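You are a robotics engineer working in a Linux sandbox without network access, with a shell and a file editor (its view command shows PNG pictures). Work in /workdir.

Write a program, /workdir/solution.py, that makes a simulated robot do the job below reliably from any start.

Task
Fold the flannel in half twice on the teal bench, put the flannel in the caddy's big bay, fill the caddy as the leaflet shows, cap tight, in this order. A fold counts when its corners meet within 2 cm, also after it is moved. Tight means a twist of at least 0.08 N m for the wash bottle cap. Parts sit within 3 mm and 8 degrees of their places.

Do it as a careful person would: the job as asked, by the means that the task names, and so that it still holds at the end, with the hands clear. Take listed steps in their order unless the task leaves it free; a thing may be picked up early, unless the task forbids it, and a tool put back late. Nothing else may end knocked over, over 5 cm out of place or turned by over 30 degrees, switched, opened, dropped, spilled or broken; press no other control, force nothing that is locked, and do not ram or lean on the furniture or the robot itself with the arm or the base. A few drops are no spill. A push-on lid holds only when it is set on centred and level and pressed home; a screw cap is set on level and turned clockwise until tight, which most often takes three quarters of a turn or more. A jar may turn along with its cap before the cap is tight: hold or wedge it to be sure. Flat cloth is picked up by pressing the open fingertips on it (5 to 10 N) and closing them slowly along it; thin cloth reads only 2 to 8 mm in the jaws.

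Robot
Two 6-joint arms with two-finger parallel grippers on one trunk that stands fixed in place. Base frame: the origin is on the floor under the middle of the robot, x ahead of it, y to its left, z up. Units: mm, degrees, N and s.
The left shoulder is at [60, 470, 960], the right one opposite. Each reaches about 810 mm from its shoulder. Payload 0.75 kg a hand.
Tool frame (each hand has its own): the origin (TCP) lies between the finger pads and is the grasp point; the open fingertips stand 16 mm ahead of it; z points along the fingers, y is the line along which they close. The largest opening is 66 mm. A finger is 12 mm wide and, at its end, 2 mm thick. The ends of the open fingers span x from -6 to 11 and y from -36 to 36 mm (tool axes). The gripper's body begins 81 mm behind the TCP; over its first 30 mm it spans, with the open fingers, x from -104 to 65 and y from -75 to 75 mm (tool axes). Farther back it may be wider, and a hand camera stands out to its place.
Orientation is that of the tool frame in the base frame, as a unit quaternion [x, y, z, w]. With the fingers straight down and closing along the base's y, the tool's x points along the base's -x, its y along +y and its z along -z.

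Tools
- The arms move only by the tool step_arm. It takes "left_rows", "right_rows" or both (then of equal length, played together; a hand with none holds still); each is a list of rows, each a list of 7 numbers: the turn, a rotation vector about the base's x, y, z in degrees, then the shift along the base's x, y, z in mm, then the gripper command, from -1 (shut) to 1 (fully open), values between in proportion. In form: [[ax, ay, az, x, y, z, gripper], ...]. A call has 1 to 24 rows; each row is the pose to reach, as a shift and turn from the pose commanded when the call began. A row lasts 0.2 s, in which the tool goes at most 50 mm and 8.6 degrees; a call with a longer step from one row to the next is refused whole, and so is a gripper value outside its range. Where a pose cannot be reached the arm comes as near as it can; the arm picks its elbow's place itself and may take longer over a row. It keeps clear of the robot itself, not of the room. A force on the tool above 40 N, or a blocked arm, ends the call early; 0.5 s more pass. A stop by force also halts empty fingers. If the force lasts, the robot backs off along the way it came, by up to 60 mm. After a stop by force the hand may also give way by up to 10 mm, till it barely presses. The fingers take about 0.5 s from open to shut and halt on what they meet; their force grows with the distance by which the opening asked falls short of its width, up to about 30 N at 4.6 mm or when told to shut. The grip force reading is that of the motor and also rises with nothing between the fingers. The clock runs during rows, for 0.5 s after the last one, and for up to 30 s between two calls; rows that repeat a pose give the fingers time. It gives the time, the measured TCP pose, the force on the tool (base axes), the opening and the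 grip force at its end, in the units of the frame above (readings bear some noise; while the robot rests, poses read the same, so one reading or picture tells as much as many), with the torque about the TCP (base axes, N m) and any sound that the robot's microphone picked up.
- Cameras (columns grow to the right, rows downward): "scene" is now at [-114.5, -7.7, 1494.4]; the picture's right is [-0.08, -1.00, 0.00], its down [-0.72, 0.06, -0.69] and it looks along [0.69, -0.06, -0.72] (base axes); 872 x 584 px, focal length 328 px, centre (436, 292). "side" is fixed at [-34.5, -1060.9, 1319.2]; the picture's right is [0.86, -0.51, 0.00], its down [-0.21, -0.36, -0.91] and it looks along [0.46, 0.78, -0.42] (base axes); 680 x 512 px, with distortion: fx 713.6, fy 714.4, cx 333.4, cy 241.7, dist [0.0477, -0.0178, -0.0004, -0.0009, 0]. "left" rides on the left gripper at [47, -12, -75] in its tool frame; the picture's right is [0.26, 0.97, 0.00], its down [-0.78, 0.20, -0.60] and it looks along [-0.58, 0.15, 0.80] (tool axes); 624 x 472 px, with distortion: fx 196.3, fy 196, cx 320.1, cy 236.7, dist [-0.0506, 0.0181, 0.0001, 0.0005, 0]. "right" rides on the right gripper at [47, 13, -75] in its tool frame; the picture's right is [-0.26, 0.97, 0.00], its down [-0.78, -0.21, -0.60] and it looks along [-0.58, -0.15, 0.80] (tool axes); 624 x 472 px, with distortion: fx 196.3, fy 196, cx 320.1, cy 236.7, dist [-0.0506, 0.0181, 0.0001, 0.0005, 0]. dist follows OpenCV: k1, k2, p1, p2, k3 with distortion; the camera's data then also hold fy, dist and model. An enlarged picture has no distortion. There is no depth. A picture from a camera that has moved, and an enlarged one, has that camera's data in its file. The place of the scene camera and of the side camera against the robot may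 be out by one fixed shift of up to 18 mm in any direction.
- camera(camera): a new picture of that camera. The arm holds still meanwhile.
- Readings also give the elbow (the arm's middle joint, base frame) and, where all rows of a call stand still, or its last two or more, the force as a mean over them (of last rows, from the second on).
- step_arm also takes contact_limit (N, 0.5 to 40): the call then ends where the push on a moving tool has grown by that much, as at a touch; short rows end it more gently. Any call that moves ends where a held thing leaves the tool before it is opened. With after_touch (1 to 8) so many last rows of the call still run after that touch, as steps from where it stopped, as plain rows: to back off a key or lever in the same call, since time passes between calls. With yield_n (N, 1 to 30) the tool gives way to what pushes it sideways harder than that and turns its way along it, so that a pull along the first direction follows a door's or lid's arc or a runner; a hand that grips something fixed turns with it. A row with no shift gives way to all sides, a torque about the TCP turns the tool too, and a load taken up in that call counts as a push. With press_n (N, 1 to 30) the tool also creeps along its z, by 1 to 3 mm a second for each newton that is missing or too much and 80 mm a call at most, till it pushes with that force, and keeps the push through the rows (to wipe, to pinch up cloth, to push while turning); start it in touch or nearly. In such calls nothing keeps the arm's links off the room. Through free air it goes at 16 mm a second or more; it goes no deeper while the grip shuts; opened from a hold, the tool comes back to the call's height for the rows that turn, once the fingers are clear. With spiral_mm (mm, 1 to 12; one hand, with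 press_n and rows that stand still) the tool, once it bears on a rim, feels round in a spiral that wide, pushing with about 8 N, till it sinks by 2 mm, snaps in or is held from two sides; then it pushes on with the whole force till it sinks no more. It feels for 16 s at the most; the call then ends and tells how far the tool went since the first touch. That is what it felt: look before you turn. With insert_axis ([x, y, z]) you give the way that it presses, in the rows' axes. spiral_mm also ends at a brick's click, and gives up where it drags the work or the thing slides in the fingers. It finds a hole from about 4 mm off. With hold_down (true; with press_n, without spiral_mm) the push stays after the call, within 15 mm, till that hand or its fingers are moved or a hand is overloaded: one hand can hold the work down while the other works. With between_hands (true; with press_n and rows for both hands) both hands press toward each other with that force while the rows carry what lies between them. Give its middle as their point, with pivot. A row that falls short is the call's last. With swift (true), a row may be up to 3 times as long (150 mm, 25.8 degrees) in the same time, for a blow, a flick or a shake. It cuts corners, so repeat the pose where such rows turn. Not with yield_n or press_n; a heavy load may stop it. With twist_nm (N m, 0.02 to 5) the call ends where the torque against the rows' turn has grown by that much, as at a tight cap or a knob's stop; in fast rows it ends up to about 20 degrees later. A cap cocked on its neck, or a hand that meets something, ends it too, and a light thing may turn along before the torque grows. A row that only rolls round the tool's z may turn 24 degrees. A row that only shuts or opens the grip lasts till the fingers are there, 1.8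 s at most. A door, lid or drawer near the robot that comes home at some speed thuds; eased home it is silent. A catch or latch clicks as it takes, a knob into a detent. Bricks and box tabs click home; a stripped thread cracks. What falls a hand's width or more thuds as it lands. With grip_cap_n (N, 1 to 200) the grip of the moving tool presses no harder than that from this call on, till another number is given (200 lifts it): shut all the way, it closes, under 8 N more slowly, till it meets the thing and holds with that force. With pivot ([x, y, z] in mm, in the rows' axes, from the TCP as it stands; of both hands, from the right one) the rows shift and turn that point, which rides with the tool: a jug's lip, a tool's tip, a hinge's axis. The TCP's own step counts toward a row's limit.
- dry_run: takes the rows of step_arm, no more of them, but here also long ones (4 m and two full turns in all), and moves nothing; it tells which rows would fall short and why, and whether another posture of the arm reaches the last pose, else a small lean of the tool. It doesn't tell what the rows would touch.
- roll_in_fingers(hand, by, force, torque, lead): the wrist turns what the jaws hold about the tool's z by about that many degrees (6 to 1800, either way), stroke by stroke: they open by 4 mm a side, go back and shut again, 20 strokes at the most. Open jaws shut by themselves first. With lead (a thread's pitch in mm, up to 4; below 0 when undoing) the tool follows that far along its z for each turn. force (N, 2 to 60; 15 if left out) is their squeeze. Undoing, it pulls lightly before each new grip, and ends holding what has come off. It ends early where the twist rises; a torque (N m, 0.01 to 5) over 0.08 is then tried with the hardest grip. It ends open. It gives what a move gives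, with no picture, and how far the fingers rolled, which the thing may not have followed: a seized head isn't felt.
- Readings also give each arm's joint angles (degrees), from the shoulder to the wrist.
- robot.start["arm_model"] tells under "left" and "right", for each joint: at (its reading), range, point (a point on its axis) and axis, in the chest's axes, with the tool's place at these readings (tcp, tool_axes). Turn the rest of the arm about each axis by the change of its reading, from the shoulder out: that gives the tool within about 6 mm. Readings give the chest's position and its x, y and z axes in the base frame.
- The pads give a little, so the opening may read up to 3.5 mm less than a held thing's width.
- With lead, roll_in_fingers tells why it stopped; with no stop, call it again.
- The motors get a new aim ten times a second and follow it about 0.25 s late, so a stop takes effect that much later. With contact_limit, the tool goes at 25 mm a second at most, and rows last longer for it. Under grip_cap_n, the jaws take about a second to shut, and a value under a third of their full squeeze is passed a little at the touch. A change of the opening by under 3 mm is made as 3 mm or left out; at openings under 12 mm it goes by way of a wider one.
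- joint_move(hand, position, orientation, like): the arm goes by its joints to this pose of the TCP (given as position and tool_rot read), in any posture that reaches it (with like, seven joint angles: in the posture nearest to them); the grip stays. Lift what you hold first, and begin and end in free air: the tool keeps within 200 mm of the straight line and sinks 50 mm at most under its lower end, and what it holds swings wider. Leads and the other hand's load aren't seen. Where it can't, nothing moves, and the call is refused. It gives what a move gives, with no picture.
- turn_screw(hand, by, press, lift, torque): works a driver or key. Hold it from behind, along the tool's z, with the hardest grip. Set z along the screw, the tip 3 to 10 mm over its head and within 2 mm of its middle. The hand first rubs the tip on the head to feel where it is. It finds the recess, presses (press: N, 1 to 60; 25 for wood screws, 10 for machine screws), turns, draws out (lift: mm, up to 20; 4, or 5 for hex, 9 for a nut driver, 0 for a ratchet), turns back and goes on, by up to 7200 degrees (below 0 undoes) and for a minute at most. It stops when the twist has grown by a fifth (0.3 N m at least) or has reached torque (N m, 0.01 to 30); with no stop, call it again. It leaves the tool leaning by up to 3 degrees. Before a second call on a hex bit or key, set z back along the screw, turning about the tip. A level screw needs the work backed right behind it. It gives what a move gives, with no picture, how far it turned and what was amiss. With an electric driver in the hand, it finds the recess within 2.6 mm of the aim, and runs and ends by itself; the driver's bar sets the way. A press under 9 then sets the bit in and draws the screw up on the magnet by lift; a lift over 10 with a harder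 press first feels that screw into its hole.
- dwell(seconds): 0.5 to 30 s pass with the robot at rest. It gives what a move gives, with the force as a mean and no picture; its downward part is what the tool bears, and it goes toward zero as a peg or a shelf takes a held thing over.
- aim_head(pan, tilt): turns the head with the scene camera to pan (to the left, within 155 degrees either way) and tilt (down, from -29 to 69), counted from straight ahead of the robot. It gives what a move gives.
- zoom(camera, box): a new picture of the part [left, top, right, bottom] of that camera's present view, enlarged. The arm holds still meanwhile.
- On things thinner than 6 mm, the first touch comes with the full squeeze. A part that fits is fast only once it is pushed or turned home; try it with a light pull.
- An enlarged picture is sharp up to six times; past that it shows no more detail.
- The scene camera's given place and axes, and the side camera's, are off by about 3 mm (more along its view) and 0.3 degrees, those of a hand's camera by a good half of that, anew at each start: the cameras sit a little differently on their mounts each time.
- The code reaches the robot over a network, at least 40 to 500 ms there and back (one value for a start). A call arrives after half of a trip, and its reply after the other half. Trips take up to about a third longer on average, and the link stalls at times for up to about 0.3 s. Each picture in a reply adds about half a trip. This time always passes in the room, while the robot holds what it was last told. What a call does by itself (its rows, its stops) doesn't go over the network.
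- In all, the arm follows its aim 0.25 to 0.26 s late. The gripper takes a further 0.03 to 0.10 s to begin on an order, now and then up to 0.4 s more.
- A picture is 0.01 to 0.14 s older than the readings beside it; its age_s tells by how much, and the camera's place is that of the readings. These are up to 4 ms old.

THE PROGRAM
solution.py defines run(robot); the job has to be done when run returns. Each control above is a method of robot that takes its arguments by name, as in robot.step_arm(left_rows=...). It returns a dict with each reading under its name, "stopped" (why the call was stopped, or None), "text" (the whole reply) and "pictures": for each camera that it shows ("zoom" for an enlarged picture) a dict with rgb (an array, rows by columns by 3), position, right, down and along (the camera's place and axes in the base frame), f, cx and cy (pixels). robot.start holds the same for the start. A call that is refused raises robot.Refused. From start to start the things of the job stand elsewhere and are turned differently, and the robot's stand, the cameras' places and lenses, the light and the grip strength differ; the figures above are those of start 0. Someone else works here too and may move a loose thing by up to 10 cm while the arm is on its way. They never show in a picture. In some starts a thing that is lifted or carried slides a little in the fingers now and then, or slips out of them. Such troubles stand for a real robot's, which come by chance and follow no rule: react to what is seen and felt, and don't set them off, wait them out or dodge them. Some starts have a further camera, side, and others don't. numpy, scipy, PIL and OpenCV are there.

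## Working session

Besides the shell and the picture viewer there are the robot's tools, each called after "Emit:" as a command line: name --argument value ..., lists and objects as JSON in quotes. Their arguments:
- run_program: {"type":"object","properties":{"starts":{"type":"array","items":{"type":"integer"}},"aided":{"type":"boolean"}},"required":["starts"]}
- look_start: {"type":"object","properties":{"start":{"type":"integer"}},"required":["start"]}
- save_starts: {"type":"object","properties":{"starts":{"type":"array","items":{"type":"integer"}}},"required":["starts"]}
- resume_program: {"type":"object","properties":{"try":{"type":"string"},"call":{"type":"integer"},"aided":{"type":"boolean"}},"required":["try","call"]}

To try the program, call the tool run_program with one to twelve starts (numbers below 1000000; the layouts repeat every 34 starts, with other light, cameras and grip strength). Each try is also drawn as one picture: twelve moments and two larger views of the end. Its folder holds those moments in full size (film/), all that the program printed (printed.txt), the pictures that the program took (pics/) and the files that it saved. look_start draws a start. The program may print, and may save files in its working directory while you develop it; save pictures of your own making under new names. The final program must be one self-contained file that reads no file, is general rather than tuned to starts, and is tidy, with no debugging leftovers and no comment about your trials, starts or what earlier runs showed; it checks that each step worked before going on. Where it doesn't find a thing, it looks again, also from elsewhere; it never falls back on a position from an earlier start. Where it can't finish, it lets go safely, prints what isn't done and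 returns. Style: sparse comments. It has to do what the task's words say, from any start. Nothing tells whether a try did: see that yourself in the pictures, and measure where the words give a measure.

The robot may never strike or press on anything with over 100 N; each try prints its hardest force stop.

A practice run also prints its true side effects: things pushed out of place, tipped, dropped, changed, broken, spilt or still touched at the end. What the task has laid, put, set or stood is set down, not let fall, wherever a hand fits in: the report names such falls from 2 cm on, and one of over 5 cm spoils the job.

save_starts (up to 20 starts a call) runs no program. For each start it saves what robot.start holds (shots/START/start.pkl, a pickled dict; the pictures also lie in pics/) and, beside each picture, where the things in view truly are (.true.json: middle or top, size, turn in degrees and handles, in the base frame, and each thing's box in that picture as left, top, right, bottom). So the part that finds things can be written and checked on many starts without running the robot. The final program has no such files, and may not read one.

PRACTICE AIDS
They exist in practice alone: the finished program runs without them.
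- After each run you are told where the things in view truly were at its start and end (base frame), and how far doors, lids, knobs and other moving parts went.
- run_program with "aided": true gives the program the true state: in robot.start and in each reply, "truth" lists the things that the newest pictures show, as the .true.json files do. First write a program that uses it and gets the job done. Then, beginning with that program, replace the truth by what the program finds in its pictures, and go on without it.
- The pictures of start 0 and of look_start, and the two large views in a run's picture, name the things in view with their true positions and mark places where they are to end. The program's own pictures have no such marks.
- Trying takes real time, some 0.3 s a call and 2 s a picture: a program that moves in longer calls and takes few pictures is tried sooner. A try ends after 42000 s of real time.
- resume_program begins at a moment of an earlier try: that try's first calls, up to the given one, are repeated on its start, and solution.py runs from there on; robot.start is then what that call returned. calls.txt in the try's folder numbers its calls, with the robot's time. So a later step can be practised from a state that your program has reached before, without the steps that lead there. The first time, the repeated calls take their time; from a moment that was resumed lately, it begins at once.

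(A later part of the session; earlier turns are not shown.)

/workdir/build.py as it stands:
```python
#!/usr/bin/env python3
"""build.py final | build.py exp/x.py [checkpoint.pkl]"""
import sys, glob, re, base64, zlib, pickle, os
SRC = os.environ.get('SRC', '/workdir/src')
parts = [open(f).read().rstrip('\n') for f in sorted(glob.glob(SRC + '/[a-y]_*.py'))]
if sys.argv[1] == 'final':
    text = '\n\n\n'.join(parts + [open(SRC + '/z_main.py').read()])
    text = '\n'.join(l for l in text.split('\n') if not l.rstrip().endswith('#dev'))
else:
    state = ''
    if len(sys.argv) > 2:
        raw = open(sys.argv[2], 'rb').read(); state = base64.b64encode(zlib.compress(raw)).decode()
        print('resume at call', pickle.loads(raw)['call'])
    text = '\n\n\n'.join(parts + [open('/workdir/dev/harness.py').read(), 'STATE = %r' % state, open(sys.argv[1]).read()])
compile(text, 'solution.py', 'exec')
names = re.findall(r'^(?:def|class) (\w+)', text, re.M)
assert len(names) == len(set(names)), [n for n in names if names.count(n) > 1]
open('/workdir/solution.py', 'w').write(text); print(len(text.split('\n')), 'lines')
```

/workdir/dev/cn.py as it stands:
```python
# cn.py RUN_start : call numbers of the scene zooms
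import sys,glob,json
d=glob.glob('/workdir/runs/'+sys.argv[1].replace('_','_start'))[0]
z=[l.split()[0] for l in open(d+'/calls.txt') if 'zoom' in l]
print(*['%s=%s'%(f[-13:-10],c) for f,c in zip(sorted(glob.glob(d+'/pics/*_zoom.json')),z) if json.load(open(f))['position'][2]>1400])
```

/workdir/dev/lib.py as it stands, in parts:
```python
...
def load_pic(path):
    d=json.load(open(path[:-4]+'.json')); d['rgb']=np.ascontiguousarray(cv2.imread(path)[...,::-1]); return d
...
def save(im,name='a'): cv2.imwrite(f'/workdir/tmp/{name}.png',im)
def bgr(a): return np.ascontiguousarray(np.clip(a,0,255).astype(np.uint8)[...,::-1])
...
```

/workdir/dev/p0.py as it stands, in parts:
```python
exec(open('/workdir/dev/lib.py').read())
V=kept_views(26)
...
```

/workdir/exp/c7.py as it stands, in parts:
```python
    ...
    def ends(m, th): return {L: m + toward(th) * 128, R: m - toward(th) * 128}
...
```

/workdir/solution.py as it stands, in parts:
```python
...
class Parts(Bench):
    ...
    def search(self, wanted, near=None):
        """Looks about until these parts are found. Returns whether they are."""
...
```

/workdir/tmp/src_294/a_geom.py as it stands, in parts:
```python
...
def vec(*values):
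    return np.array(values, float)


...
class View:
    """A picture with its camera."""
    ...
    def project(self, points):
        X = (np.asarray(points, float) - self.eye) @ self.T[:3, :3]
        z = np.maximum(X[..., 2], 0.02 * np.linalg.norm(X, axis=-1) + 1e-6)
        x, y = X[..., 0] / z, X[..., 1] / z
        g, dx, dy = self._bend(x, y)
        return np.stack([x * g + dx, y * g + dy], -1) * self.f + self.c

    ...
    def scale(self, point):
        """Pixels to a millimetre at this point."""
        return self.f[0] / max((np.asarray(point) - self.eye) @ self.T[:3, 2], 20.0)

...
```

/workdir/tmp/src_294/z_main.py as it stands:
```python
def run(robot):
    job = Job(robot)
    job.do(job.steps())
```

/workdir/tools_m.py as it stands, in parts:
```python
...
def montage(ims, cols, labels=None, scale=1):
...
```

```bash
cd /workdir; grep -n "def tilt_of" -B1 -A4 src/*.py; python3 - <<'G'
import re,glob
for f in glob.glob('/workdir/src/*.py'):
    s=open(f).read(); m=re.search(r'def tilt_of\(.*?\n\n\n',s,re.S)
    if m:
        open(f,'w').write(s.replace(m.group(0),'')); open('/workdir/dev/harness.py','a').write('\n'+m.group(0)); open('/workdir/dev/lib.py','a').write('\n'+m.group(0))
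G
./build.py final; diff tmp/final_294.py solution.py; python3 -c "import solution"; rm -rf tmp/src_294; cp -r src tmp/src_294; cp solution.py tmp/final_294.py
```

```text
src/a_geom.py-114-
src/a_geom.py:115:def tilt_of(T):
src/a_geom.py-116-    return float(np.degrees(np.arccos(np.clip(T[2, 2], -1, 1))))
src/a_geom.py-117-
src/a_geom.py-118-
src/a_geom.py-119-def hand_pose(p, facing, lean=0.0, lean_to=None):
2260 lines
115,118d114
< def tilt_of(T):
<     return float(np.degrees(np.arccos(np.clip(T[2, 2], -1, 1))))
< 
< 
```

Emit:
run_program --starts '[1124,1125,1126,1127,1128,1129,1130,1131,1132,1133]'

```text
start 1124: the program ran to its end; ended at 771 s after 387 calls; force stops 0; side effects: none; picture: runs/294_start1124/film.png
truly, at the start (base frame, mm): flannel middle [479.0, 171.0, 741.0], its own corners [[301.0, 303.0, 741.0], [347.0, 6.0, 741.0], [647.0, 44.0, 741.0], [602.0, 343.0, 743.0]], 100% lying open; teal bench top [570.0, 30.0, 740.0], turned -90.0 degrees; caddy's big bay top [501.0, -120.0, 748.0], turned -90.0 degrees; velvet record brush middle [469.0, -365.0, 758.0], turned 143.0 degrees; record wash bottle middle [564.0, -380.0, 780.0], turned 85.0 degrees; record weight middle [645.0, -340.0, 758.0], turned 82.0 degrees; spindle adapter middle [305.0, -300.0, 749.0], turned -61.0 degrees; spindle adapter middle [351.0, -424.0, 749.0], turned -62.0 degrees; stylus brush middle [466.0, -280.0, 760.0], turned -121.0 degrees; wash bottle cap middle [417.0, -254.0, 749.0], turned 8.0 degrees; brush stand middle [545.0, -285.0, 749.0], turned 180.0 degrees; record care caddy middle [435.0, -120.0, 761.0], turned -90.0 degrees
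truly, at the end (base frame, mm): flannel middle [526.0, -84.0, 755.0], its own corners [[594.0, -26.0, 749.0], [590.0, -24.0, 754.0], [591.0, -24.0, 751.0], [593.0, -24.0, 749.0]], 24% lying open; teal bench top [570.0, 30.0, 740.0], turned -90.0 degrees; caddy's big bay top [502.0, -120.0, 748.0], turned -90.0 degrees; velvet record brush middle [304.0, -84.0, 772.0], turned -90.0 degrees; record wash bottle middle [308.0, -184.0, 794.0], turned 179.0 degrees; record weight middle [367.0, -59.0, 772.0], turned 127.0 degrees; spindle adapter middle [367.0, -123.0, 781.0], turned -46.0 degrees; spindle adapter middle [367.0, -123.0, 763.0], turned -31.0 degrees; stylus brush middle [373.0, -183.0, 774.0], turned -107.0 degrees; wash bottle cap middle [308.0, -184.0, 829.0], turned -37.0 degrees; brush stand middle [545.0, -285.0, 749.0], turned 180.0 degrees

start 1125: the program ran to its end; ended at 755 s after 397 calls; force stops 0; side effects: none; picture: runs/294_start1125/film.png
truly, at the start (base frame, mm): flannel middle [491.0, 261.0, 741.0], its own corners [[360.0, 440.0, 741.0], [314.0, 141.0, 741.0], [613.0, 89.0, 741.0], [659.0, 388.0, 743.0]], 100% lying open; teal bench top [620.0, 80.0, 740.0], turned -90.0 degrees; caddy's big bay top [551.0, -70.0, 748.0], turned -90.0 degrees; velvet record brush middle [344.0, -290.0, 758.0], turned 174.0 degrees; record wash bottle middle [439.0, -342.0, 780.0], turned -13.0 degrees; record weight middle [504.0, -406.0, 758.0], turned -84.0 degrees; spindle adapter middle [714.0, -255.0, 749.0], turned 42.0 degrees; spindle adapter middle [501.0, -245.0, 749.0], turned -79.0 degrees; stylus brush middle [508.0, -315.0, 760.0], turned -99.0 degrees; wash bottle cap middle [394.0, -219.0, 749.0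], turned 13.0 degrees; brush stand middle [595.0, -235.0, 749.0], turned 180.0 degrees; record care caddy middle [485.0, -70.0, 761.0], turned -90.0 degrees
truly, at the end (base frame, mm): flannel middle [573.0, -31.0, 757.0], its own corners [[643.0, 19.0, 749.0], [643.0, 24.0, 763.0], [640.0, 26.0, 749.0], [634.0, 25.0, 752.0]], 22% lying open; teal bench top [620.0, 80.0, 740.0], turned -90.0 degrees; caddy's big bay top [552.0, -70.0, 748.0], turned -90.0 degrees; velvet record brush middle [355.0, -34.0, 772.0], turned -90.0 degrees; record wash bottle middle [358.0, -134.0, 794.0], turned 89.0 degrees; record weight middle [417.0, -10.0, 772.0], turned -58.0 degrees; spindle adapter middle [417.0, -74.0, 781.0], turned 102.0 degrees; spindle adapter middle [418.0, -74.0, 763.0], turned -78.0 degrees; stylus brush middle [423.0, -134.0, 774.0], turned -68.0 degrees; wash bottle cap middle [358.0, -134.0, 829.0], turned -2.0 degrees

start 1126: the program ran to its end; ended at 878 s after 424 calls; force stops 0; side effects: none; picture: runs/294_start1126/film.png
truly, at the start (base frame, mm): flannel middle [519.0, 258.0, 741.0], its own corners [[383.0, 433.0, 741.0], [345.0, 134.0, 741.0], [646.0, 89.0, 741.0], [684.0, 389.0, 743.0]], 100% lying open; teal bench top [620.0, 80.0, 740.0], turned -90.0 degrees; caddy's big bay top [551.0, -70.0, 748.0], turned -90.0 degrees; velvet record brush middle [380.0, -375.0, 758.0], turned -107.0 degrees; record wash bottle middle [440.0, -266.0, 780.0], turned 75.0 degrees; record weight middle [704.0, -278.0, 758.0], turned 93.0 degrees; spindle adapter middle [324.0, -231.0, 749.0], turned -134.0 degrees; spindle adapter middle [578.0, -318.0, 749.0], turned -81.0 degrees; stylus brush middle [517.0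, -269.0, 760.0], turned 115.0 degrees; wash bottle cap middle [482.0, -336.0, 749.0], turned 50.0 degrees; record care caddy middle [485.0, -70.0, 761.0], turned -90.0 degrees; brush stand middle [595.0, -235.0, 749.0], turned 180.0 degrees
truly, at the end (base frame, mm): flannel middle [570.0, -34.0, 756.0], its own corners [[644.0, 12.0, 749.0], [633.0, 26.0, 763.0], [635.0, 26.0, 750.0], [639.0, 25.0, 749.0]], 25% lying open; teal bench top [620.0, 80.0, 740.0], turned -90.0 degrees; caddy's big bay top [552.0, -70.0, 748.0], turned -90.0 degrees; velvet record brush middle [355.0, -34.0, 772.0], turned -90.0 degrees; record wash bottle middle [359.0, -134.0, 794.0], turned 178.0 degrees; record weight middle [418.0, -10.0, 772.0], turned 121.0 degrees; spindle adapter middle [418.0, -74.0, 781.0], turned -130.0 degrees; spindle adapter middle [418.0, -74.0, 763.0], turned -52.0 degrees; stylus brush middle [423.0, -134.0, 774.0], turned 129.0 degrees; wash bottle cap middle [359.0, -134.0, 829.0], turned 78.0 degrees; brush stand middle [595.0, -235.0, 749.0], turned 180.0 degrees

start 1127: the program ran to its end; ended at 870 s after 440 calls; force stops 0; side effects: none; picture: runs/294_start1127/film.png
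truly, at the start (base frame, mm): flannel middle [511.0, 173.0, 741.0], its own corners [[325.0, 294.0, 741.0], [388.0, -1.0, 741.0], [686.0, 56.0, 741.0], [624.0, 352.0, 743.0]], 100% lying open; teal bench top [670.0, -20.0, 740.0], turned -90.0 degrees; caddy's big bay top [601.0, -170.0, 748.0], turned -90.0 degrees; velvet record brush middle [376.0, -417.0, 758.0], turned 109.0 degrees; record wash bottle middle [774.0, -379.0, 780.0], turned -127.0 degrees; record weight middle [617.0, -405.0, 758.0], turned -59.0 degrees; spindle adapter middle [705.0, -390.0, 749.0], turned -115.0 degrees; spindle adapter middle [484.0, -492.0, 749.0], turned -58.0 degrees; stylus brush middle [503.0, -429.0, 760.0], turned -48.0 degrees; wash bottle cap middle [541.0, -359.0, 749.0], turned -131.0 degrees; record care caddy middle [535.0, -170.0, 761.0], turned -90.0 degrees; brush stand middle [645.0, -335.0, 749.0], turned -180.0 degrees
truly, at the end (base frame, mm): flannel middle [622.0, -136.0, 755.0], its own corners [[691.0, -76.0, 749.0], [690.0, -78.0, 757.0], [690.0, -74.0, 754.0], [688.0, -75.0, 751.0]], 24% lying open; teal bench top [670.0, -20.0, 740.0], turned -90.0 degrees; caddy's big bay top [600.0, -171.0, 748.0], turned -90.0 degrees; velvet record brush middle [403.0, -136.0, 772.0], turned -89.0 degrees; record wash bottle middle [407.0, -236.0, 794.0], turned 0.0 degrees; record weight middle [465.0, -112.0, 772.0], turned -14.0 degrees; spindle adapter middle [466.0, -176.0, 763.0], turned -84.0 degrees; spindle adapter middle [465.0, -176.0, 781.0], turned -57.0 degrees; stylus brush middle [472.0, -235.0, 774.0], turned -17.0 degrees; wash bottle cap middle [407.0, -236.0, 830.0], turned -114.0 degrees; record care caddy middle [533.0, -171.0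, 761.0], turned -90.0 degrees; brush stand middle [645.0, -335.0, 749.0], turned -180.0 degrees

start 1128: the program ran to its end; ended at 880 s after 472 calls; force stops 0; side effects: none; picture: runs/294_start1128/film.png
truly, at the start (base frame, mm): flannel middle [492.0, 287.0, 741.0], its own corners [[321.0, 427.0, 741.0], [351.0, 127.0, 741.0], [654.0, 151.0, 741.0], [623.0, 452.0, 743.0]], 100% lying open; teal bench top [620.0, 80.0, 740.0], turned -90.0 degrees; caddy's big bay top [551.0, -70.0, 748.0], turned -90.0 degrees; velvet record brush middle [372.0, -266.0, 758.0], turned 72.0 degrees; record wash bottle middle [409.0, -362.0, 780.0], turned -19.0 degrees; record weight middle [497.0, -355.0, 758.0], turned 144.0 degrees; spindle adapter middle [519.0, -226.0, 749.0], turned -63.0 degrees; spindle adapter middle [686.0, -356.0, 749.0], turned -48.0 degrees; stylus brush middle [657.0, -205.0, 760.0], turned -172.0 degrees; wash bottle cap middle [499.0, -288.0, 749.0], turned -121.0 degrees; record care caddy middle [485.0, -70.0, 761.0], turned -90.0 degrees; brush stand middle [595.0, -235.0, 749.0], turned 180.0 degrees
truly, at the end (base frame, mm): flannel middle [577.0, -34.0, 755.0], its own corners [[645.0, 25.0, 749.0], [645.0, 32.0, 768.0], [643.0, 28.0, 749.0], [645.0, 27.0, 753.0]], 24% lying open; teal bench top [620.0, 80.0, 740.0], turned -90.0 degrees; caddy's big bay top [553.0, -69.0, 748.0], turned -90.0 degrees; velvet record brush middle [357.0, -33.0, 772.0], turned 90.0 degrees; record wash bottle middle [360.0, -133.0, 794.0], turned 179.0 degrees; record weight middle [419.0, -9.0, 772.0], turned -171.0 degrees; spindle adapter middle [419.0, -73.0, 763.0], turned -52.0 degrees; spindle adapter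 middle [419.0, -72.0, 781.0], turned -18.0 degrees; stylus brush middle [425.0, -132.0, 774.0], turned -157.0 degrees; wash bottle cap middle [360.0, -133.0, 829.0], turned -106.0 degrees; brush stand middle [595.0, -235.0, 749.0], turned 180.0 degrees

start 1129: the program ran to its end; ended at 797 s after 391 calls; force stops 0; side effects: none; picture: runs/294_start1129/film.png
truly, at the start (base frame, mm): flannel middle [402.0, 266.0, 741.0], its own corners [[246.0, 423.0, 741.0], [245.0, 121.0, 741.0], [549.0, 115.0, 741.0], [549.0, 417.0, 743.0]], 100% lying open; teal bench top [520.0, 80.0, 740.0], turned -90.0 degrees; caddy's big bay top [451.0, -70.0, 748.0], turned -90.0 degrees; velvet record brush middle [242.0, -269.0, 758.0], turned -115.0 degrees; record wash bottle middle [383.0, -223.0, 780.0], turned -107.0 degrees; record weight middle [517.0, -308.0, 758.0], turned -141.0 degrees; spindle adapter middle [575.0, -392.0, 749.0], turned -51.0 degrees; spindle adapter middle [320.0, -273.0, 749.0], turned -163.0 degrees; stylus brush middle [401.0, -404.0, 760.0], turned 43.0 degrees; wash bottle cap middle [670.0, -215.0, 749.0], turned -3.0 degrees; brush stand middle [495.0, -235.0, 749.0], turned 180.0 degrees; record care caddy middle [385.0, -70.0, 761.0], turned -90.0 degrees; leaflet middle [698.0, 66.0, 873.0], turned -88.0 degrees
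truly, at the end (base frame, mm): flannel middle [474.0, -30.0, 757.0], its own corners [[543.0, 26.0, 749.0], [537.0, 26.0, 756.0], [535.0, 26.0, 752.0], [541.0, 25.0, 750.0]], 23% lying open; teal bench top [520.0, 80.0, 740.0], turned -90.0 degrees; caddy's big bay top [452.0, -70.0, 748.0], turned -90.0 degrees; velvet record brush middle [255.0, -33.0, 772.0], turned -90.0 degrees; record wash bottle middle [258.0, -134.0, 794.0], turned -90.0 degrees; record weight middle [317.0, -9.0, 772.0], turned -96.0 degrees; spindle adapter middle [316.0, -74.0, 763.0], turned -6.0 degrees; spindle adapter middle [317.0, -73.0, 781.0], turned -134.0 degrees; stylus brush middle [323.0, -133.0, 774.0], turned 73.0 degrees; wash bottle cap middle [258.0, -134.0, 829.0], turned 42.0 degrees; brush stand middle [495.0, -235.0, 749.0], turned 180.0 degrees

start 1130: the program ran to its end; ended at 751 s after 391 calls; force stops 0; side effects: none; picture: runs/294_start1130/film.png
truly, at the start (base frame, mm): flannel middle [473.0, 139.0, 741.0], its own corners [[279.0, 246.0, 741.0], [363.0, -44.0, 741.0], [657.0, 35.0, 741.0], [572.0, 325.0, 743.0]], 100% lying open; teal bench top [620.0, -20.0, 740.0], turned -90.0 degrees; caddy's big bay top [551.0, -170.0, 748.0], turned -90.0 degrees; velvet record brush middle [380.0, -457.0, 758.0], turned 79.0 degrees; record wash bottle middle [299.0, -397.0, 780.0], turned 139.0 degrees; record weight middle [536.0, -434.0, 758.0], turned -77.0 degrees; spindle adapter middle [678.0, -541.0, 749.0], turned 123.0 degrees; spindle adapter middle [672.0, -350.0, 749.0], turned 26.0 degrees; stylus brush middle [502.0, -345.0, 760.0], turned 83.0 degrees; wash bottle cap middle [505.0, -545.0, 749.0], turned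 -125.0 degrees; record care caddy middle [485.0, -170.0, 761.0], turned -90.0 degrees; brush stand middle [595.0, -335.0, 749.0], turned 180.0 degrees
truly, at the end (base frame, mm): flannel middle [577.0, -134.0, 756.0], its own corners [[643.0, -74.0, 749.0], [643.0, -74.0, 752.0], [643.0, -75.0, 750.0], [640.0, -74.0, 751.0]], 22% lying open; teal bench top [620.0, -20.0, 740.0], turned -90.0 degrees; caddy's big bay top [552.0, -170.0, 748.0], turned -90.0 degrees; velvet record brush middle [355.0, -134.0, 772.0], turned 90.0 degrees; record wash bottle middle [358.0, -234.0, 794.0], turned 89.0 degrees; record weight middle [418.0, -109.0, 772.0], turned -31.0 degrees; spindle adapter middle [417.0, -174.0, 763.0], turned 167.0 degrees; spindle adapter middle [417.0, -174.0, 781.0], turned 59.0 degrees; stylus brush middle [424.0, -234.0, 774.0], turned 98.0 degrees; wash bottle cap middle [358.0, -234.0, 829.0], turned -80.0 degrees; brush stand middle [595.0, -335.0, 749.0], turned 180.0 degrees; record care caddy middle [485.0, -170.0, 761.0], turned -90.0 degrees

start 1131: the program ran to its end; ended at 730 s after 385 calls; force stops 0; side effects: none; picture: runs/294_start1131/film.png
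truly, at the start (base frame, mm): flannel middle [475.0, 216.0, 741.0], its own corners [[327.0, 381.0, 741.0], [310.0, 80.0, 741.0], [613.0, 57.0, 741.0], [630.0, 359.0, 743.0]], 100% lying open; teal bench top [570.0, 30.0, 740.0], turned -90.0 degrees; caddy's big bay top [501.0, -120.0, 748.0], turned -90.0 degrees; velvet record brush middle [295.0, -314.0, 758.0], turned -89.0 degrees; record wash bottle middle [475.0, -273.0, 780.0], turned -32.0 degrees; record weight middle [428.0, -413.0, 758.0], turned -83.0 degrees; spindle adapter middle [529.0, -391.0, 749.0], turned 111.0 degrees; spindle adapter middle [599.0, -303.0, 749.0], turned 91.0 degrees; stylus brush middle [384.0, -314.0, 760.0], turned -133.0 degrees; wash bottle cap middle [245.0, -268.0, 749.0], turned -85.0 degrees; brush stand middle [545.0, -285.0, 749.0], turned -180.0 degrees; record care caddy middle [435.0, -120.0, 761.0], turned -90.0 degrees
truly, at the end (base frame, mm): flannel middle [526.0, -87.0, 755.0], its own corners [[593.0, -26.0, 749.0], [592.0, -24.0, 751.0], [588.0, -24.0, 749.0], [593.0, -32.0, 762.0]], 24% lying open; teal bench top [570.0, 30.0, 740.0], turned -90.0 degrees; caddy's big bay top [502.0, -120.0, 748.0], turned -90.0 degrees; velvet record brush middle [305.0, -85.0, 772.0], turned -90.0 degrees; record wash bottle middle [308.0, -184.0, 794.0], turned -1.0 degrees; record weight middle [368.0, -60.0, 772.0], turned -39.0 degrees; spindle adapter middle [367.0, -123.0, 763.0], turned 142.0 degrees; spindle adapter middle [368.0, -124.0, 781.0], turned 137.0 degrees; stylus brush middle [373.0, -183.0, 774.0], turned -118.0 degrees; wash bottle cap middle [308.0, -184.0, 829.0], turned -40.0 degrees; brush stand middle [545.0, -285.0, 749.0], turned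 -180.0 degrees

start 1132: the program ran to its end; ended at 780 s after 423 calls; force stops 0; side effects: none; picture: runs/294_start1132/film.png
truly, at the start (base frame, mm): flannel middle [421.0, 226.0, 741.0], its own corners [[281.0, 398.0, 741.0], [250.0, 98.0, 741.0], [552.0, 60.0, 741.0], [583.0, 361.0, 743.0]], 100% lying open; teal bench top [570.0, 30.0, 740.0], turned -90.0 degrees; caddy's big bay top [501.0, -120.0, 748.0], turned -90.0 degrees; velvet record brush middle [295.0, -291.0, 758.0], turned 59.0 degrees; record wash bottle middle [445.0, -276.0, 780.0], turned -82.0 degrees; record weight middle [472.0, -442.0, 758.0], turned -153.0 degrees; spindle adapter middle [342.0, -390.0, 749.0], turned -136.0 degrees; spindle adapter middle [607.0, -348.0, 749.0], turned -31.0 degrees; stylus brush middle [637.0, -192.0, 760.0], turned 139.0 degrees; wash bottle cap middle [676.0, -333.0, 749.0], turned 39.0 degrees; record care caddy middle [435.0, -120.0, 761.0], turned -90.0 degrees; brush stand middle [545.0, -285.0, 749.0], turned 180.0 degrees
truly, at the end (base frame, mm): flannel middle [514.0, -74.0, 760.0], its own corners [[592.0, -37.0, 749.0], [583.0, -24.0, 749.0], [575.0, -25.0, 749.0], [562.0, -24.0, 749.0]], 21% lying open; teal bench top [570.0, 30.0, 740.0], turned -90.0 degrees; caddy's big bay top [502.0, -120.0, 748.0], turned -90.0 degrees; velvet record brush middle [306.0, -84.0, 772.0], turned 90.0 degrees; record wash bottle middle [308.0, -184.0, 794.0], turned -1.0 degrees; record weight middle [368.0, -60.0, 772.0], turned -94.0 degrees; spindle adapter middle [368.0, -124.0, 763.0], turned -106.0 degrees; spindle adapter middle [367.0, -124.0, 781.0], turned -1.0 degrees; stylus brush middle [373.0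, -184.0, 774.0], turned 124.0 degrees; wash bottle cap middle [308.0, -184.0, 829.0], turned 69.0 degrees; brush stand middle [545.0, -285.0, 749.0], turned 180.0 degrees

start 1133: the program ran to its end; ended at 925 s after 414 calls; force stops 0; side effects: none; picture: runs/294_start1133/film.png
truly, at the start (base frame, mm): flannel middle [491.0, 264.0, 741.0], its own corners [[358.0, 441.0, 741.0], [315.0, 143.0, 741.0], [615.0, 93.0, 741.0], [658.0, 392.0, 743.0]], 100% lying open; teal bench top [620.0, 80.0, 740.0], turned -90.0 degrees; caddy's big bay top [551.0, -70.0, 748.0], turned -90.0 degrees; velvet record brush middle [307.0, -242.0, 758.0], turned -93.0 degrees; record wash bottle middle [507.0, -358.0, 780.0], turned -22.0 degrees; record weight middle [528.0, -256.0, 758.0], turned -112.0 degrees; spindle adapter middle [408.0, -257.0, 749.0], turned -22.0 degrees; spindle adapter middle [334.0, -360.0, 749.0], turned 13.0 degrees; stylus brush middle [559.0, -325.0, 760.0], turned 96.0 degrees; wash bottle cap middle [516.0, -416.0, 749.0], turned -169.0 degrees; record care caddy middle [485.0, -70.0, 761.0], turned -90.0 degrees; brush stand middle [595.0, -235.0, 749.0], turned 180.0 degrees
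truly, at the end (base frame, mm): flannel middle [576.0, -35.0, 755.0], its own corners [[643.0, 23.0, 749.0], [640.0, 26.0, 751.0], [643.0, 25.0, 749.0], [643.0, 23.0, 752.0]], 24% lying open; teal bench top [620.0, 80.0, 740.0], turned -90.0 degrees; caddy's big bay top [552.0, -70.0, 748.0], turned -90.0 degrees; velvet record brush middle [355.0, -35.0, 772.0], turned -90.0 degrees; record wash bottle middle [358.0, -134.0, 794.0], turned 88.0 degrees; record weight middle [418.0, -10.0, 772.0], turned -97.0 degrees; spindle adapter middle [417.0, -74.0, 781.0], turned -2.0 degrees; spindle adapter middle [418.0, -74.0, 763.0], turned 43.0 degrees; stylus brush middle [424.0, -134.0, 774.0], turned 126.0 degrees; wash bottle cap middle [358.0, -134.0, 829.0], turned -127.0 degrees; brush stand middle [595.0, -235.0, 749.0], turned 180.0 degrees
```

```bash
cd /workdir/dev; cat zc.py | head -20; cat > /tmp/t.py <<'G'
from lib import *
import lib
lib.note=lambda *a:0
C={}
for c,L in (((385,-70),(7,13,24)),((435,-20),(1,12,15,21,22,26,33)),((435,-70),(0,)),((435,-120),(2,9,10,17,18,19,23,30,31,32)),((435,-170),(14,)),((485,-70),(3,4,6,11,20,29)),((485,-120),(27,)),((485,-170),(8,16,25,28)),((535,-170),(5,))):
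    for l in L: C[l]=c
D={}
for r in (286,288,294):
    for d in sorted(glob.glob(f'/workdir/runs/{r}_*')):
        s=int(d.split('start')[1]); calls=[l.split() for l in open(d+'/calls.txt')]
        z=[int(c[0]) for c in calls if c[3]=='zoom']; fs=sorted(glob.glob(d+'/pics/*_zoom.json'),key=lambda f:int(os.path.basename(f).split('_')[0]))
        sc=[(n,f[:-5]+'.png') for n,f in zip(z,fs) if json.load(open(f))['position'][2]>1300]
        pairs=[k for k in range(1,len(sc)) if sc[k][0]-sc[k-1][0]==1]
        k=pairs[2] if len(pairs)>2 else pairs[-1]
        D[s]=(C[s%34],sc[k-4:k])
pickle.dump(D,open('/tmp/ends.pkl','wb'))
ims=[];L=[]
for s,n in ((1126,2),(1128,3),(1132,3),(1125,2),(1131,2),(1110,2),(1123,2),(1124,2)):
    (cx,cy),P=D[s]; print(s,[p[0] for p in P])
    for call,f in P[-n:]:
        v=View(load_pic(f)); p=vec(cx+80,cy+20,760); c=v.project(p); r=110*v.scale(p)
        ims.append(cv2.resize(cv2.getRectSubPix(bgr(v.rgb),(int(2*r),int(1.7*r)),tuple(map(float,c))),(320,272),interpolation=cv2.INTER_CUBIC)); L.append(f'{s} {call}')
save(montage(ims,6,L,1.0))
G
python3 - < /tmp/t.py; sed -n '/def packet/,/return outline/p' ../src/q_fold.py | head -9
```

```text
# zc.py cols w RUN_start:lo-hi ... : scene zooms cropped to the flannel
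from lib import *
cols,w=map(int,sys.argv[1:3]); ims=[];names=[]
for a in sys.argv[3:]:
    rs,rg=a.split(':'); r,s=map(int,rs.split('_')); lo,hi=map(int,rg.split('-')); d=run_dir(r,s); last=-9
    for f in sorted(glob.glob(d+'/pics/???_zoom.png')):
        n=int(os.path.basename(f)[:3]); j=json.load(open(f[:-4]+'.json'))
        if lo<=n<=hi and j['position'][2]>1400 and n>last+1:
            last=n; v=View(load_pic(f)); m=ndimage.binary_opening(redness(v)>.65,iterations=3); L,c=ndimage.label(closed(m,15))
            if not c: continue
            yy,xx=np.nonzero(L==np.bincount(L.ravel())[1:].argmax()+1); u=vec((xx.min()+xx.max())/2,(yy.min()+yy.max())/2); K=w/(1.25*max(np.ptp(xx),np.ptp(yy)))
            ims.append(cv2.warpAffine(bgr(v.rgb),np.array([[K,0,w/2-u[0]*K],[0,K,w/2-u[1]*K]]),(w,w),flags=cv2.INTER_CUBIC)); names.append('%d/%d'%(s,n))
save(montage(ims,cols,names,1.0))
1126 [206, 217, 232, 243]
1128 [219, 230, 244, 255]
1132 [142, 143, 161, 182]
1125 [161, 178, 194, 209]
1131 [165, 183, 198, 212]
1110 [223, 240, 257, 277]
1123 [200, 218, 233, 250]
1124 [163, 181, 196, 210]
    def packet(self):
        """With the hands out of the way: the outline of the folded flannel, in the bay or beside it.
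        Its high points are where it would lie if it had ridden up a wall."""
        self.park_both()
        low, high = self.bay[:3, 3] + vec(-300, -115, 0), self.bay[:3, 3] + vec(135, 450, 0)
        view = self.scene(box_corners(low, high))
        points = flannel_points(view, low, high, 12, 0.65)
        if len(points) < 8000:
            raise Trouble("the flannel was not found")
```

View /workdir/tmp/a.png

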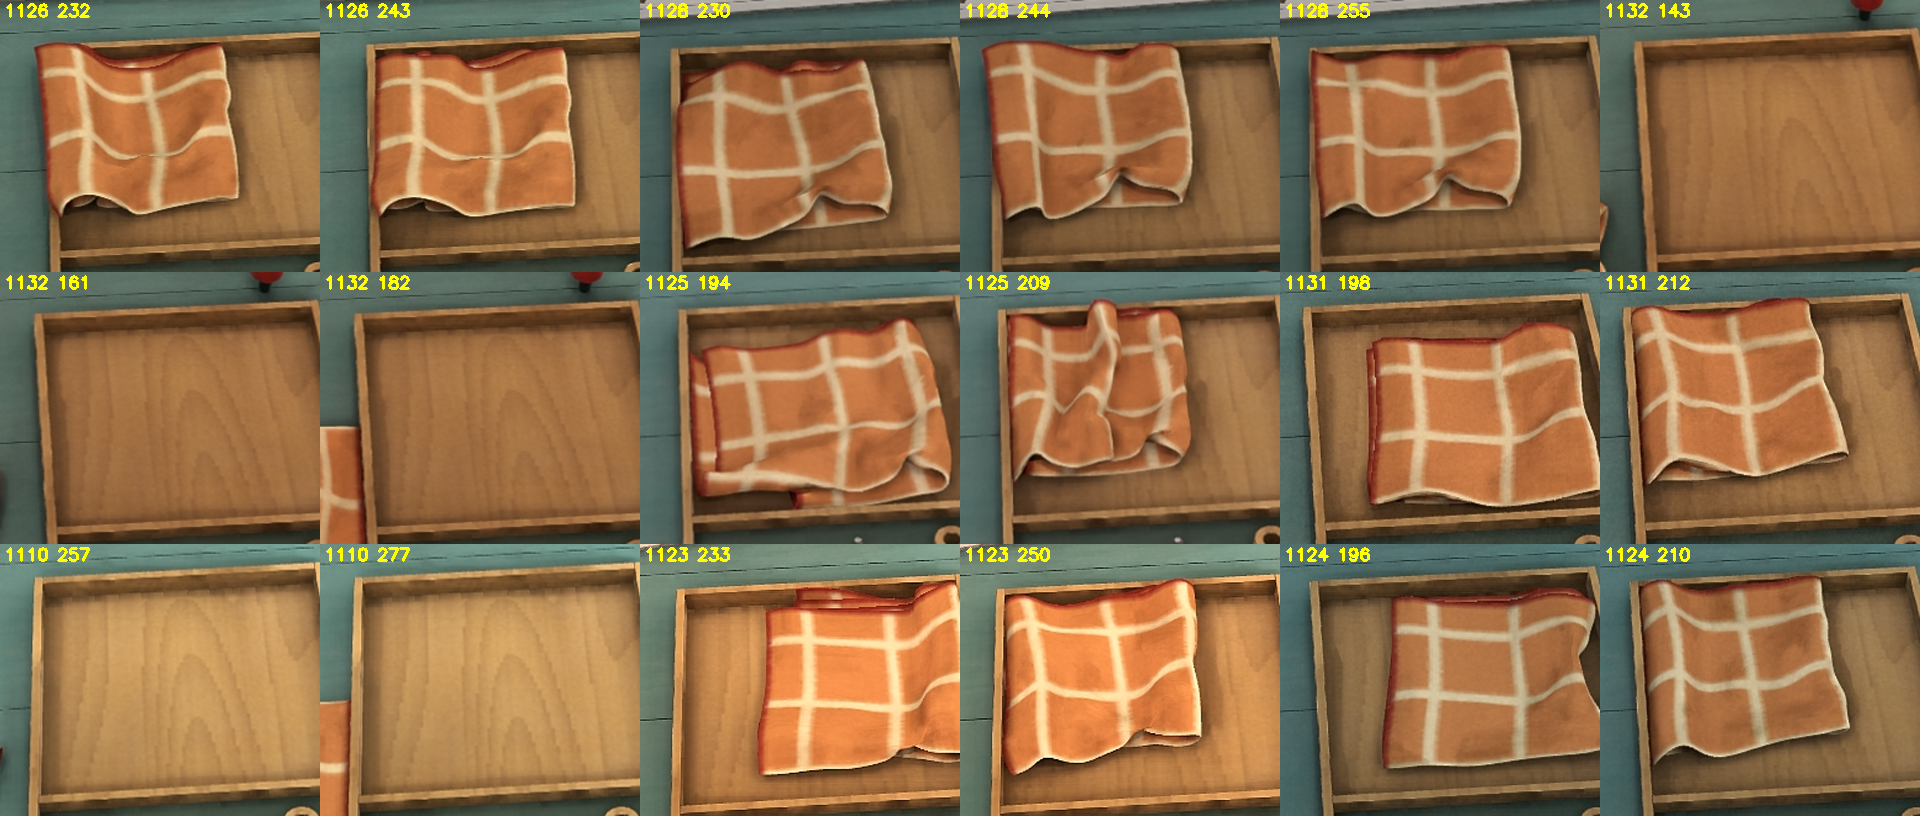

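```bash
cd /workdir/dev; python3 cn.py 294_1132 | cut -c1-300; python3 cn.py 294_1126 | cut -c1-300;  python3 cn.py 294_1128 | cut -c1-300; python3 zc.py 7 275 294_1132:100-330 294_1126:150-262 294_1128:230-265 286_1110:375-396; grep -h "top corner\|stroked\|PEEK look" ../runs/2[4-8]*/notes.txt | cut -c1-150 | grep -B2 -A3 stroked | tail -70
```

```text
008=7 040=32 057=45 083=66 102=81 124=100 141=115 142=116 157=130 171=142 172=143 192=161 216=182 217=183 236=200 256=219 273=234 288=248 289=249
008=7 040=32 060=46 088=67 105=80 121=94 136=106 137=107 157=124 178=142 179=143 198=160 217=177 233=192 248=206 260=217 276=232 288=243 289=244
008=7 039=32 051=41 069=55 095=76 113=90 128=104 141=114 142=115 161=132 184=152 185=153 206=172 225=189 240=203 258=219 269=230 284=244 296=255 297=256 420=374
[39 535s]   stroked right 23.61 [-13.15 -22.77   6.48]
[51 561s]   stroked right 24.35 [-10.41 -23.63   5.5 ]
[39 478s]   stroked left 21.67 [-15.79 -22.87   5.54]
[51 501s]   stroked left 22.34 [-11.08 -20.92   5.2 ]
[39 472s]   stroked left 47.30 [-13.25 -21.12   8.01]
[51 494s]   stroked left 48.41 [ -8.95 -20.2    7.5 ]
[75 332s]   top corner 211.67 False
[92 375s]   top corner 204.08 False
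[109 416s]   top corner 232.08 False
[127 452s]   top corner 162.80 0
[137 475s]   top corner 209.93 True
[141 485s]   stroked right 24.90 [-12.39 -21.13   9.78]
[148 497s]   top corner 206.89 True
[152 507s]   stroked right 25.45 [-10.97 -22.67   3.56]
[159 520s]   top corner 201.37 True
[36 465s] PEEK look [[0, -64, 4], [-21, -54, 2], [-17, -41, 1], [-19, -40, 2]] top 28.00 max 31
[36 465s]   top corner 126.78 0
--
[62 516s] PEEK look [[-2, -4, 5], [-9, -4, 1], [-3, -3, 1], [-5, -1, 1]] top 34.00 max 8
[62 516s]   top corner 206.93 True
[66 525s]   stroked left 21.04 [-13.11 -22.79   5.64]
[74 536s] PEEK look [[-1, -18, 4], [-14, -5, 1], [-11, -3, 1], [-12, 0, 1]] top 33.00 max 21
[74 536s]   top corner 177.00 True
[105 214s] PEEK look [[-331, 335, -6], [-319, 332, -7], [-325, 30, -7], [-330, 33, -7]] top 6.00 max 305
--
[334 898s] PEEK look [[-1, -2, 1], [-14, -2, 1], [-9, -1, 1], [8, 12, 22]] top 44.00 max 33
[334 898s]   top corner 33.72 False
[338 909s]   stroked left 48.09 [-11.44 -20.78   9.63]
[346 923s] PEEK look [[-3, -1, 1], [-17, -2, 2], [-12, -1, 4], [3, 0, 20]] top 43.00 max 27
[346 923s]   top corner -0.62 False
[350 934s]   stroked left 49.74 [ -9.46 -20.68   9.1 ]
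[358 947s] PEEK look [[-2, -1, 1], [-16, -2, 3], [-12, -2, 4], [2, 0, 19]] top 42.00 max 24
[358 947s]   top corner -2.10 False
[371 971s] PEEK look [[-30, -36, 1], [-45, -37, 3], [-40, -37, 4], [-22, -37, 16]] top 30.00 max 26
--
[481 1198s] PEEK look [[-1, -1, 1], [-5, -1, 11], [-3, -1, 12], [0, -1, 2]] top 40.00 max 11
[481 1198s]   top corner 10.99 False
[485 1210s]   stroked left 48.30 [-11.95 -20.7    9.86]
[493 1224s] PEEK look [[-4, -8, 3], [-4, -9, 4], [-3, -12, 6], [-2, -13, 1]] top 37.00 max 6
[493 1224s]   top corner -10.90 False
[506 1254s] PEEK look [[-20, -1, 1], [-17, -1, 3], [-16, -1, 8], [-9, -5, 2]] top 42.00 max 12
[506 1254s]   top corner 1.35 False
[510 1265s]   stroked left 49.70 [ -8.81 -21.14   8.89]
[518 1279s] PEEK look [[-21, -1, 3], [-18, -1, 4], [-18, -2, 6], [-1, -6, 1]] top 40.00 max 21
[518 1279s]   top corner -25.21 False
[531 1302s] PEEK look [[-39, -26, 3], [-34, -28, 3], [-33, -30, 6], [-16, -32, 1]] top 31.00 max 24
--
[746 1739s] PEEK look [[-12, -2, 1], [-10, 0, 1], [-14, -1, 9], [-8, -2, 6]] top 41.00 max 9
[746 1739s]   top corner -0.71 False
[750 1750s]   stroked left 48.45 [-10.73 -20.32  10.59]
[758 1764s] PEEK look [[-11, -4, 1], [-9, -2, 2], [-13, -6, 5], [-5, -12, 5]] top 39.00 max 11
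[758 1764s]   top corner -23.25 False
[770 1787s] PEEK look [[-35, -33, 1], [-33, -31, 2], [-37, -35, 5], [-29, -37, 4]] top 31.00 max 8
--
[784 1820s] PEEK look [[-16, 0, 1], [-11, -1, 2], [-16, -1, 5], [-11, -1, 6]] top 41.00 max 7
[784 1820s]   top corner -0.73 False
[788 1831s]   stroked left 49.77 [ -8.05 -20.13   9.21]
[796 1845s] PEEK look [[-16, -6, 1], [-12, -7, 2], [-17, -9, 5], [-8, -13, 4]] top 39.00 max 11
[796 1845s]   top corner -28.99 False
[809 1868s] PEEK look [[-40, -30, 1], [-36, -31, 1], [-40, -33, 7], [-31, -36, 5]] top 32.00 max 12
```

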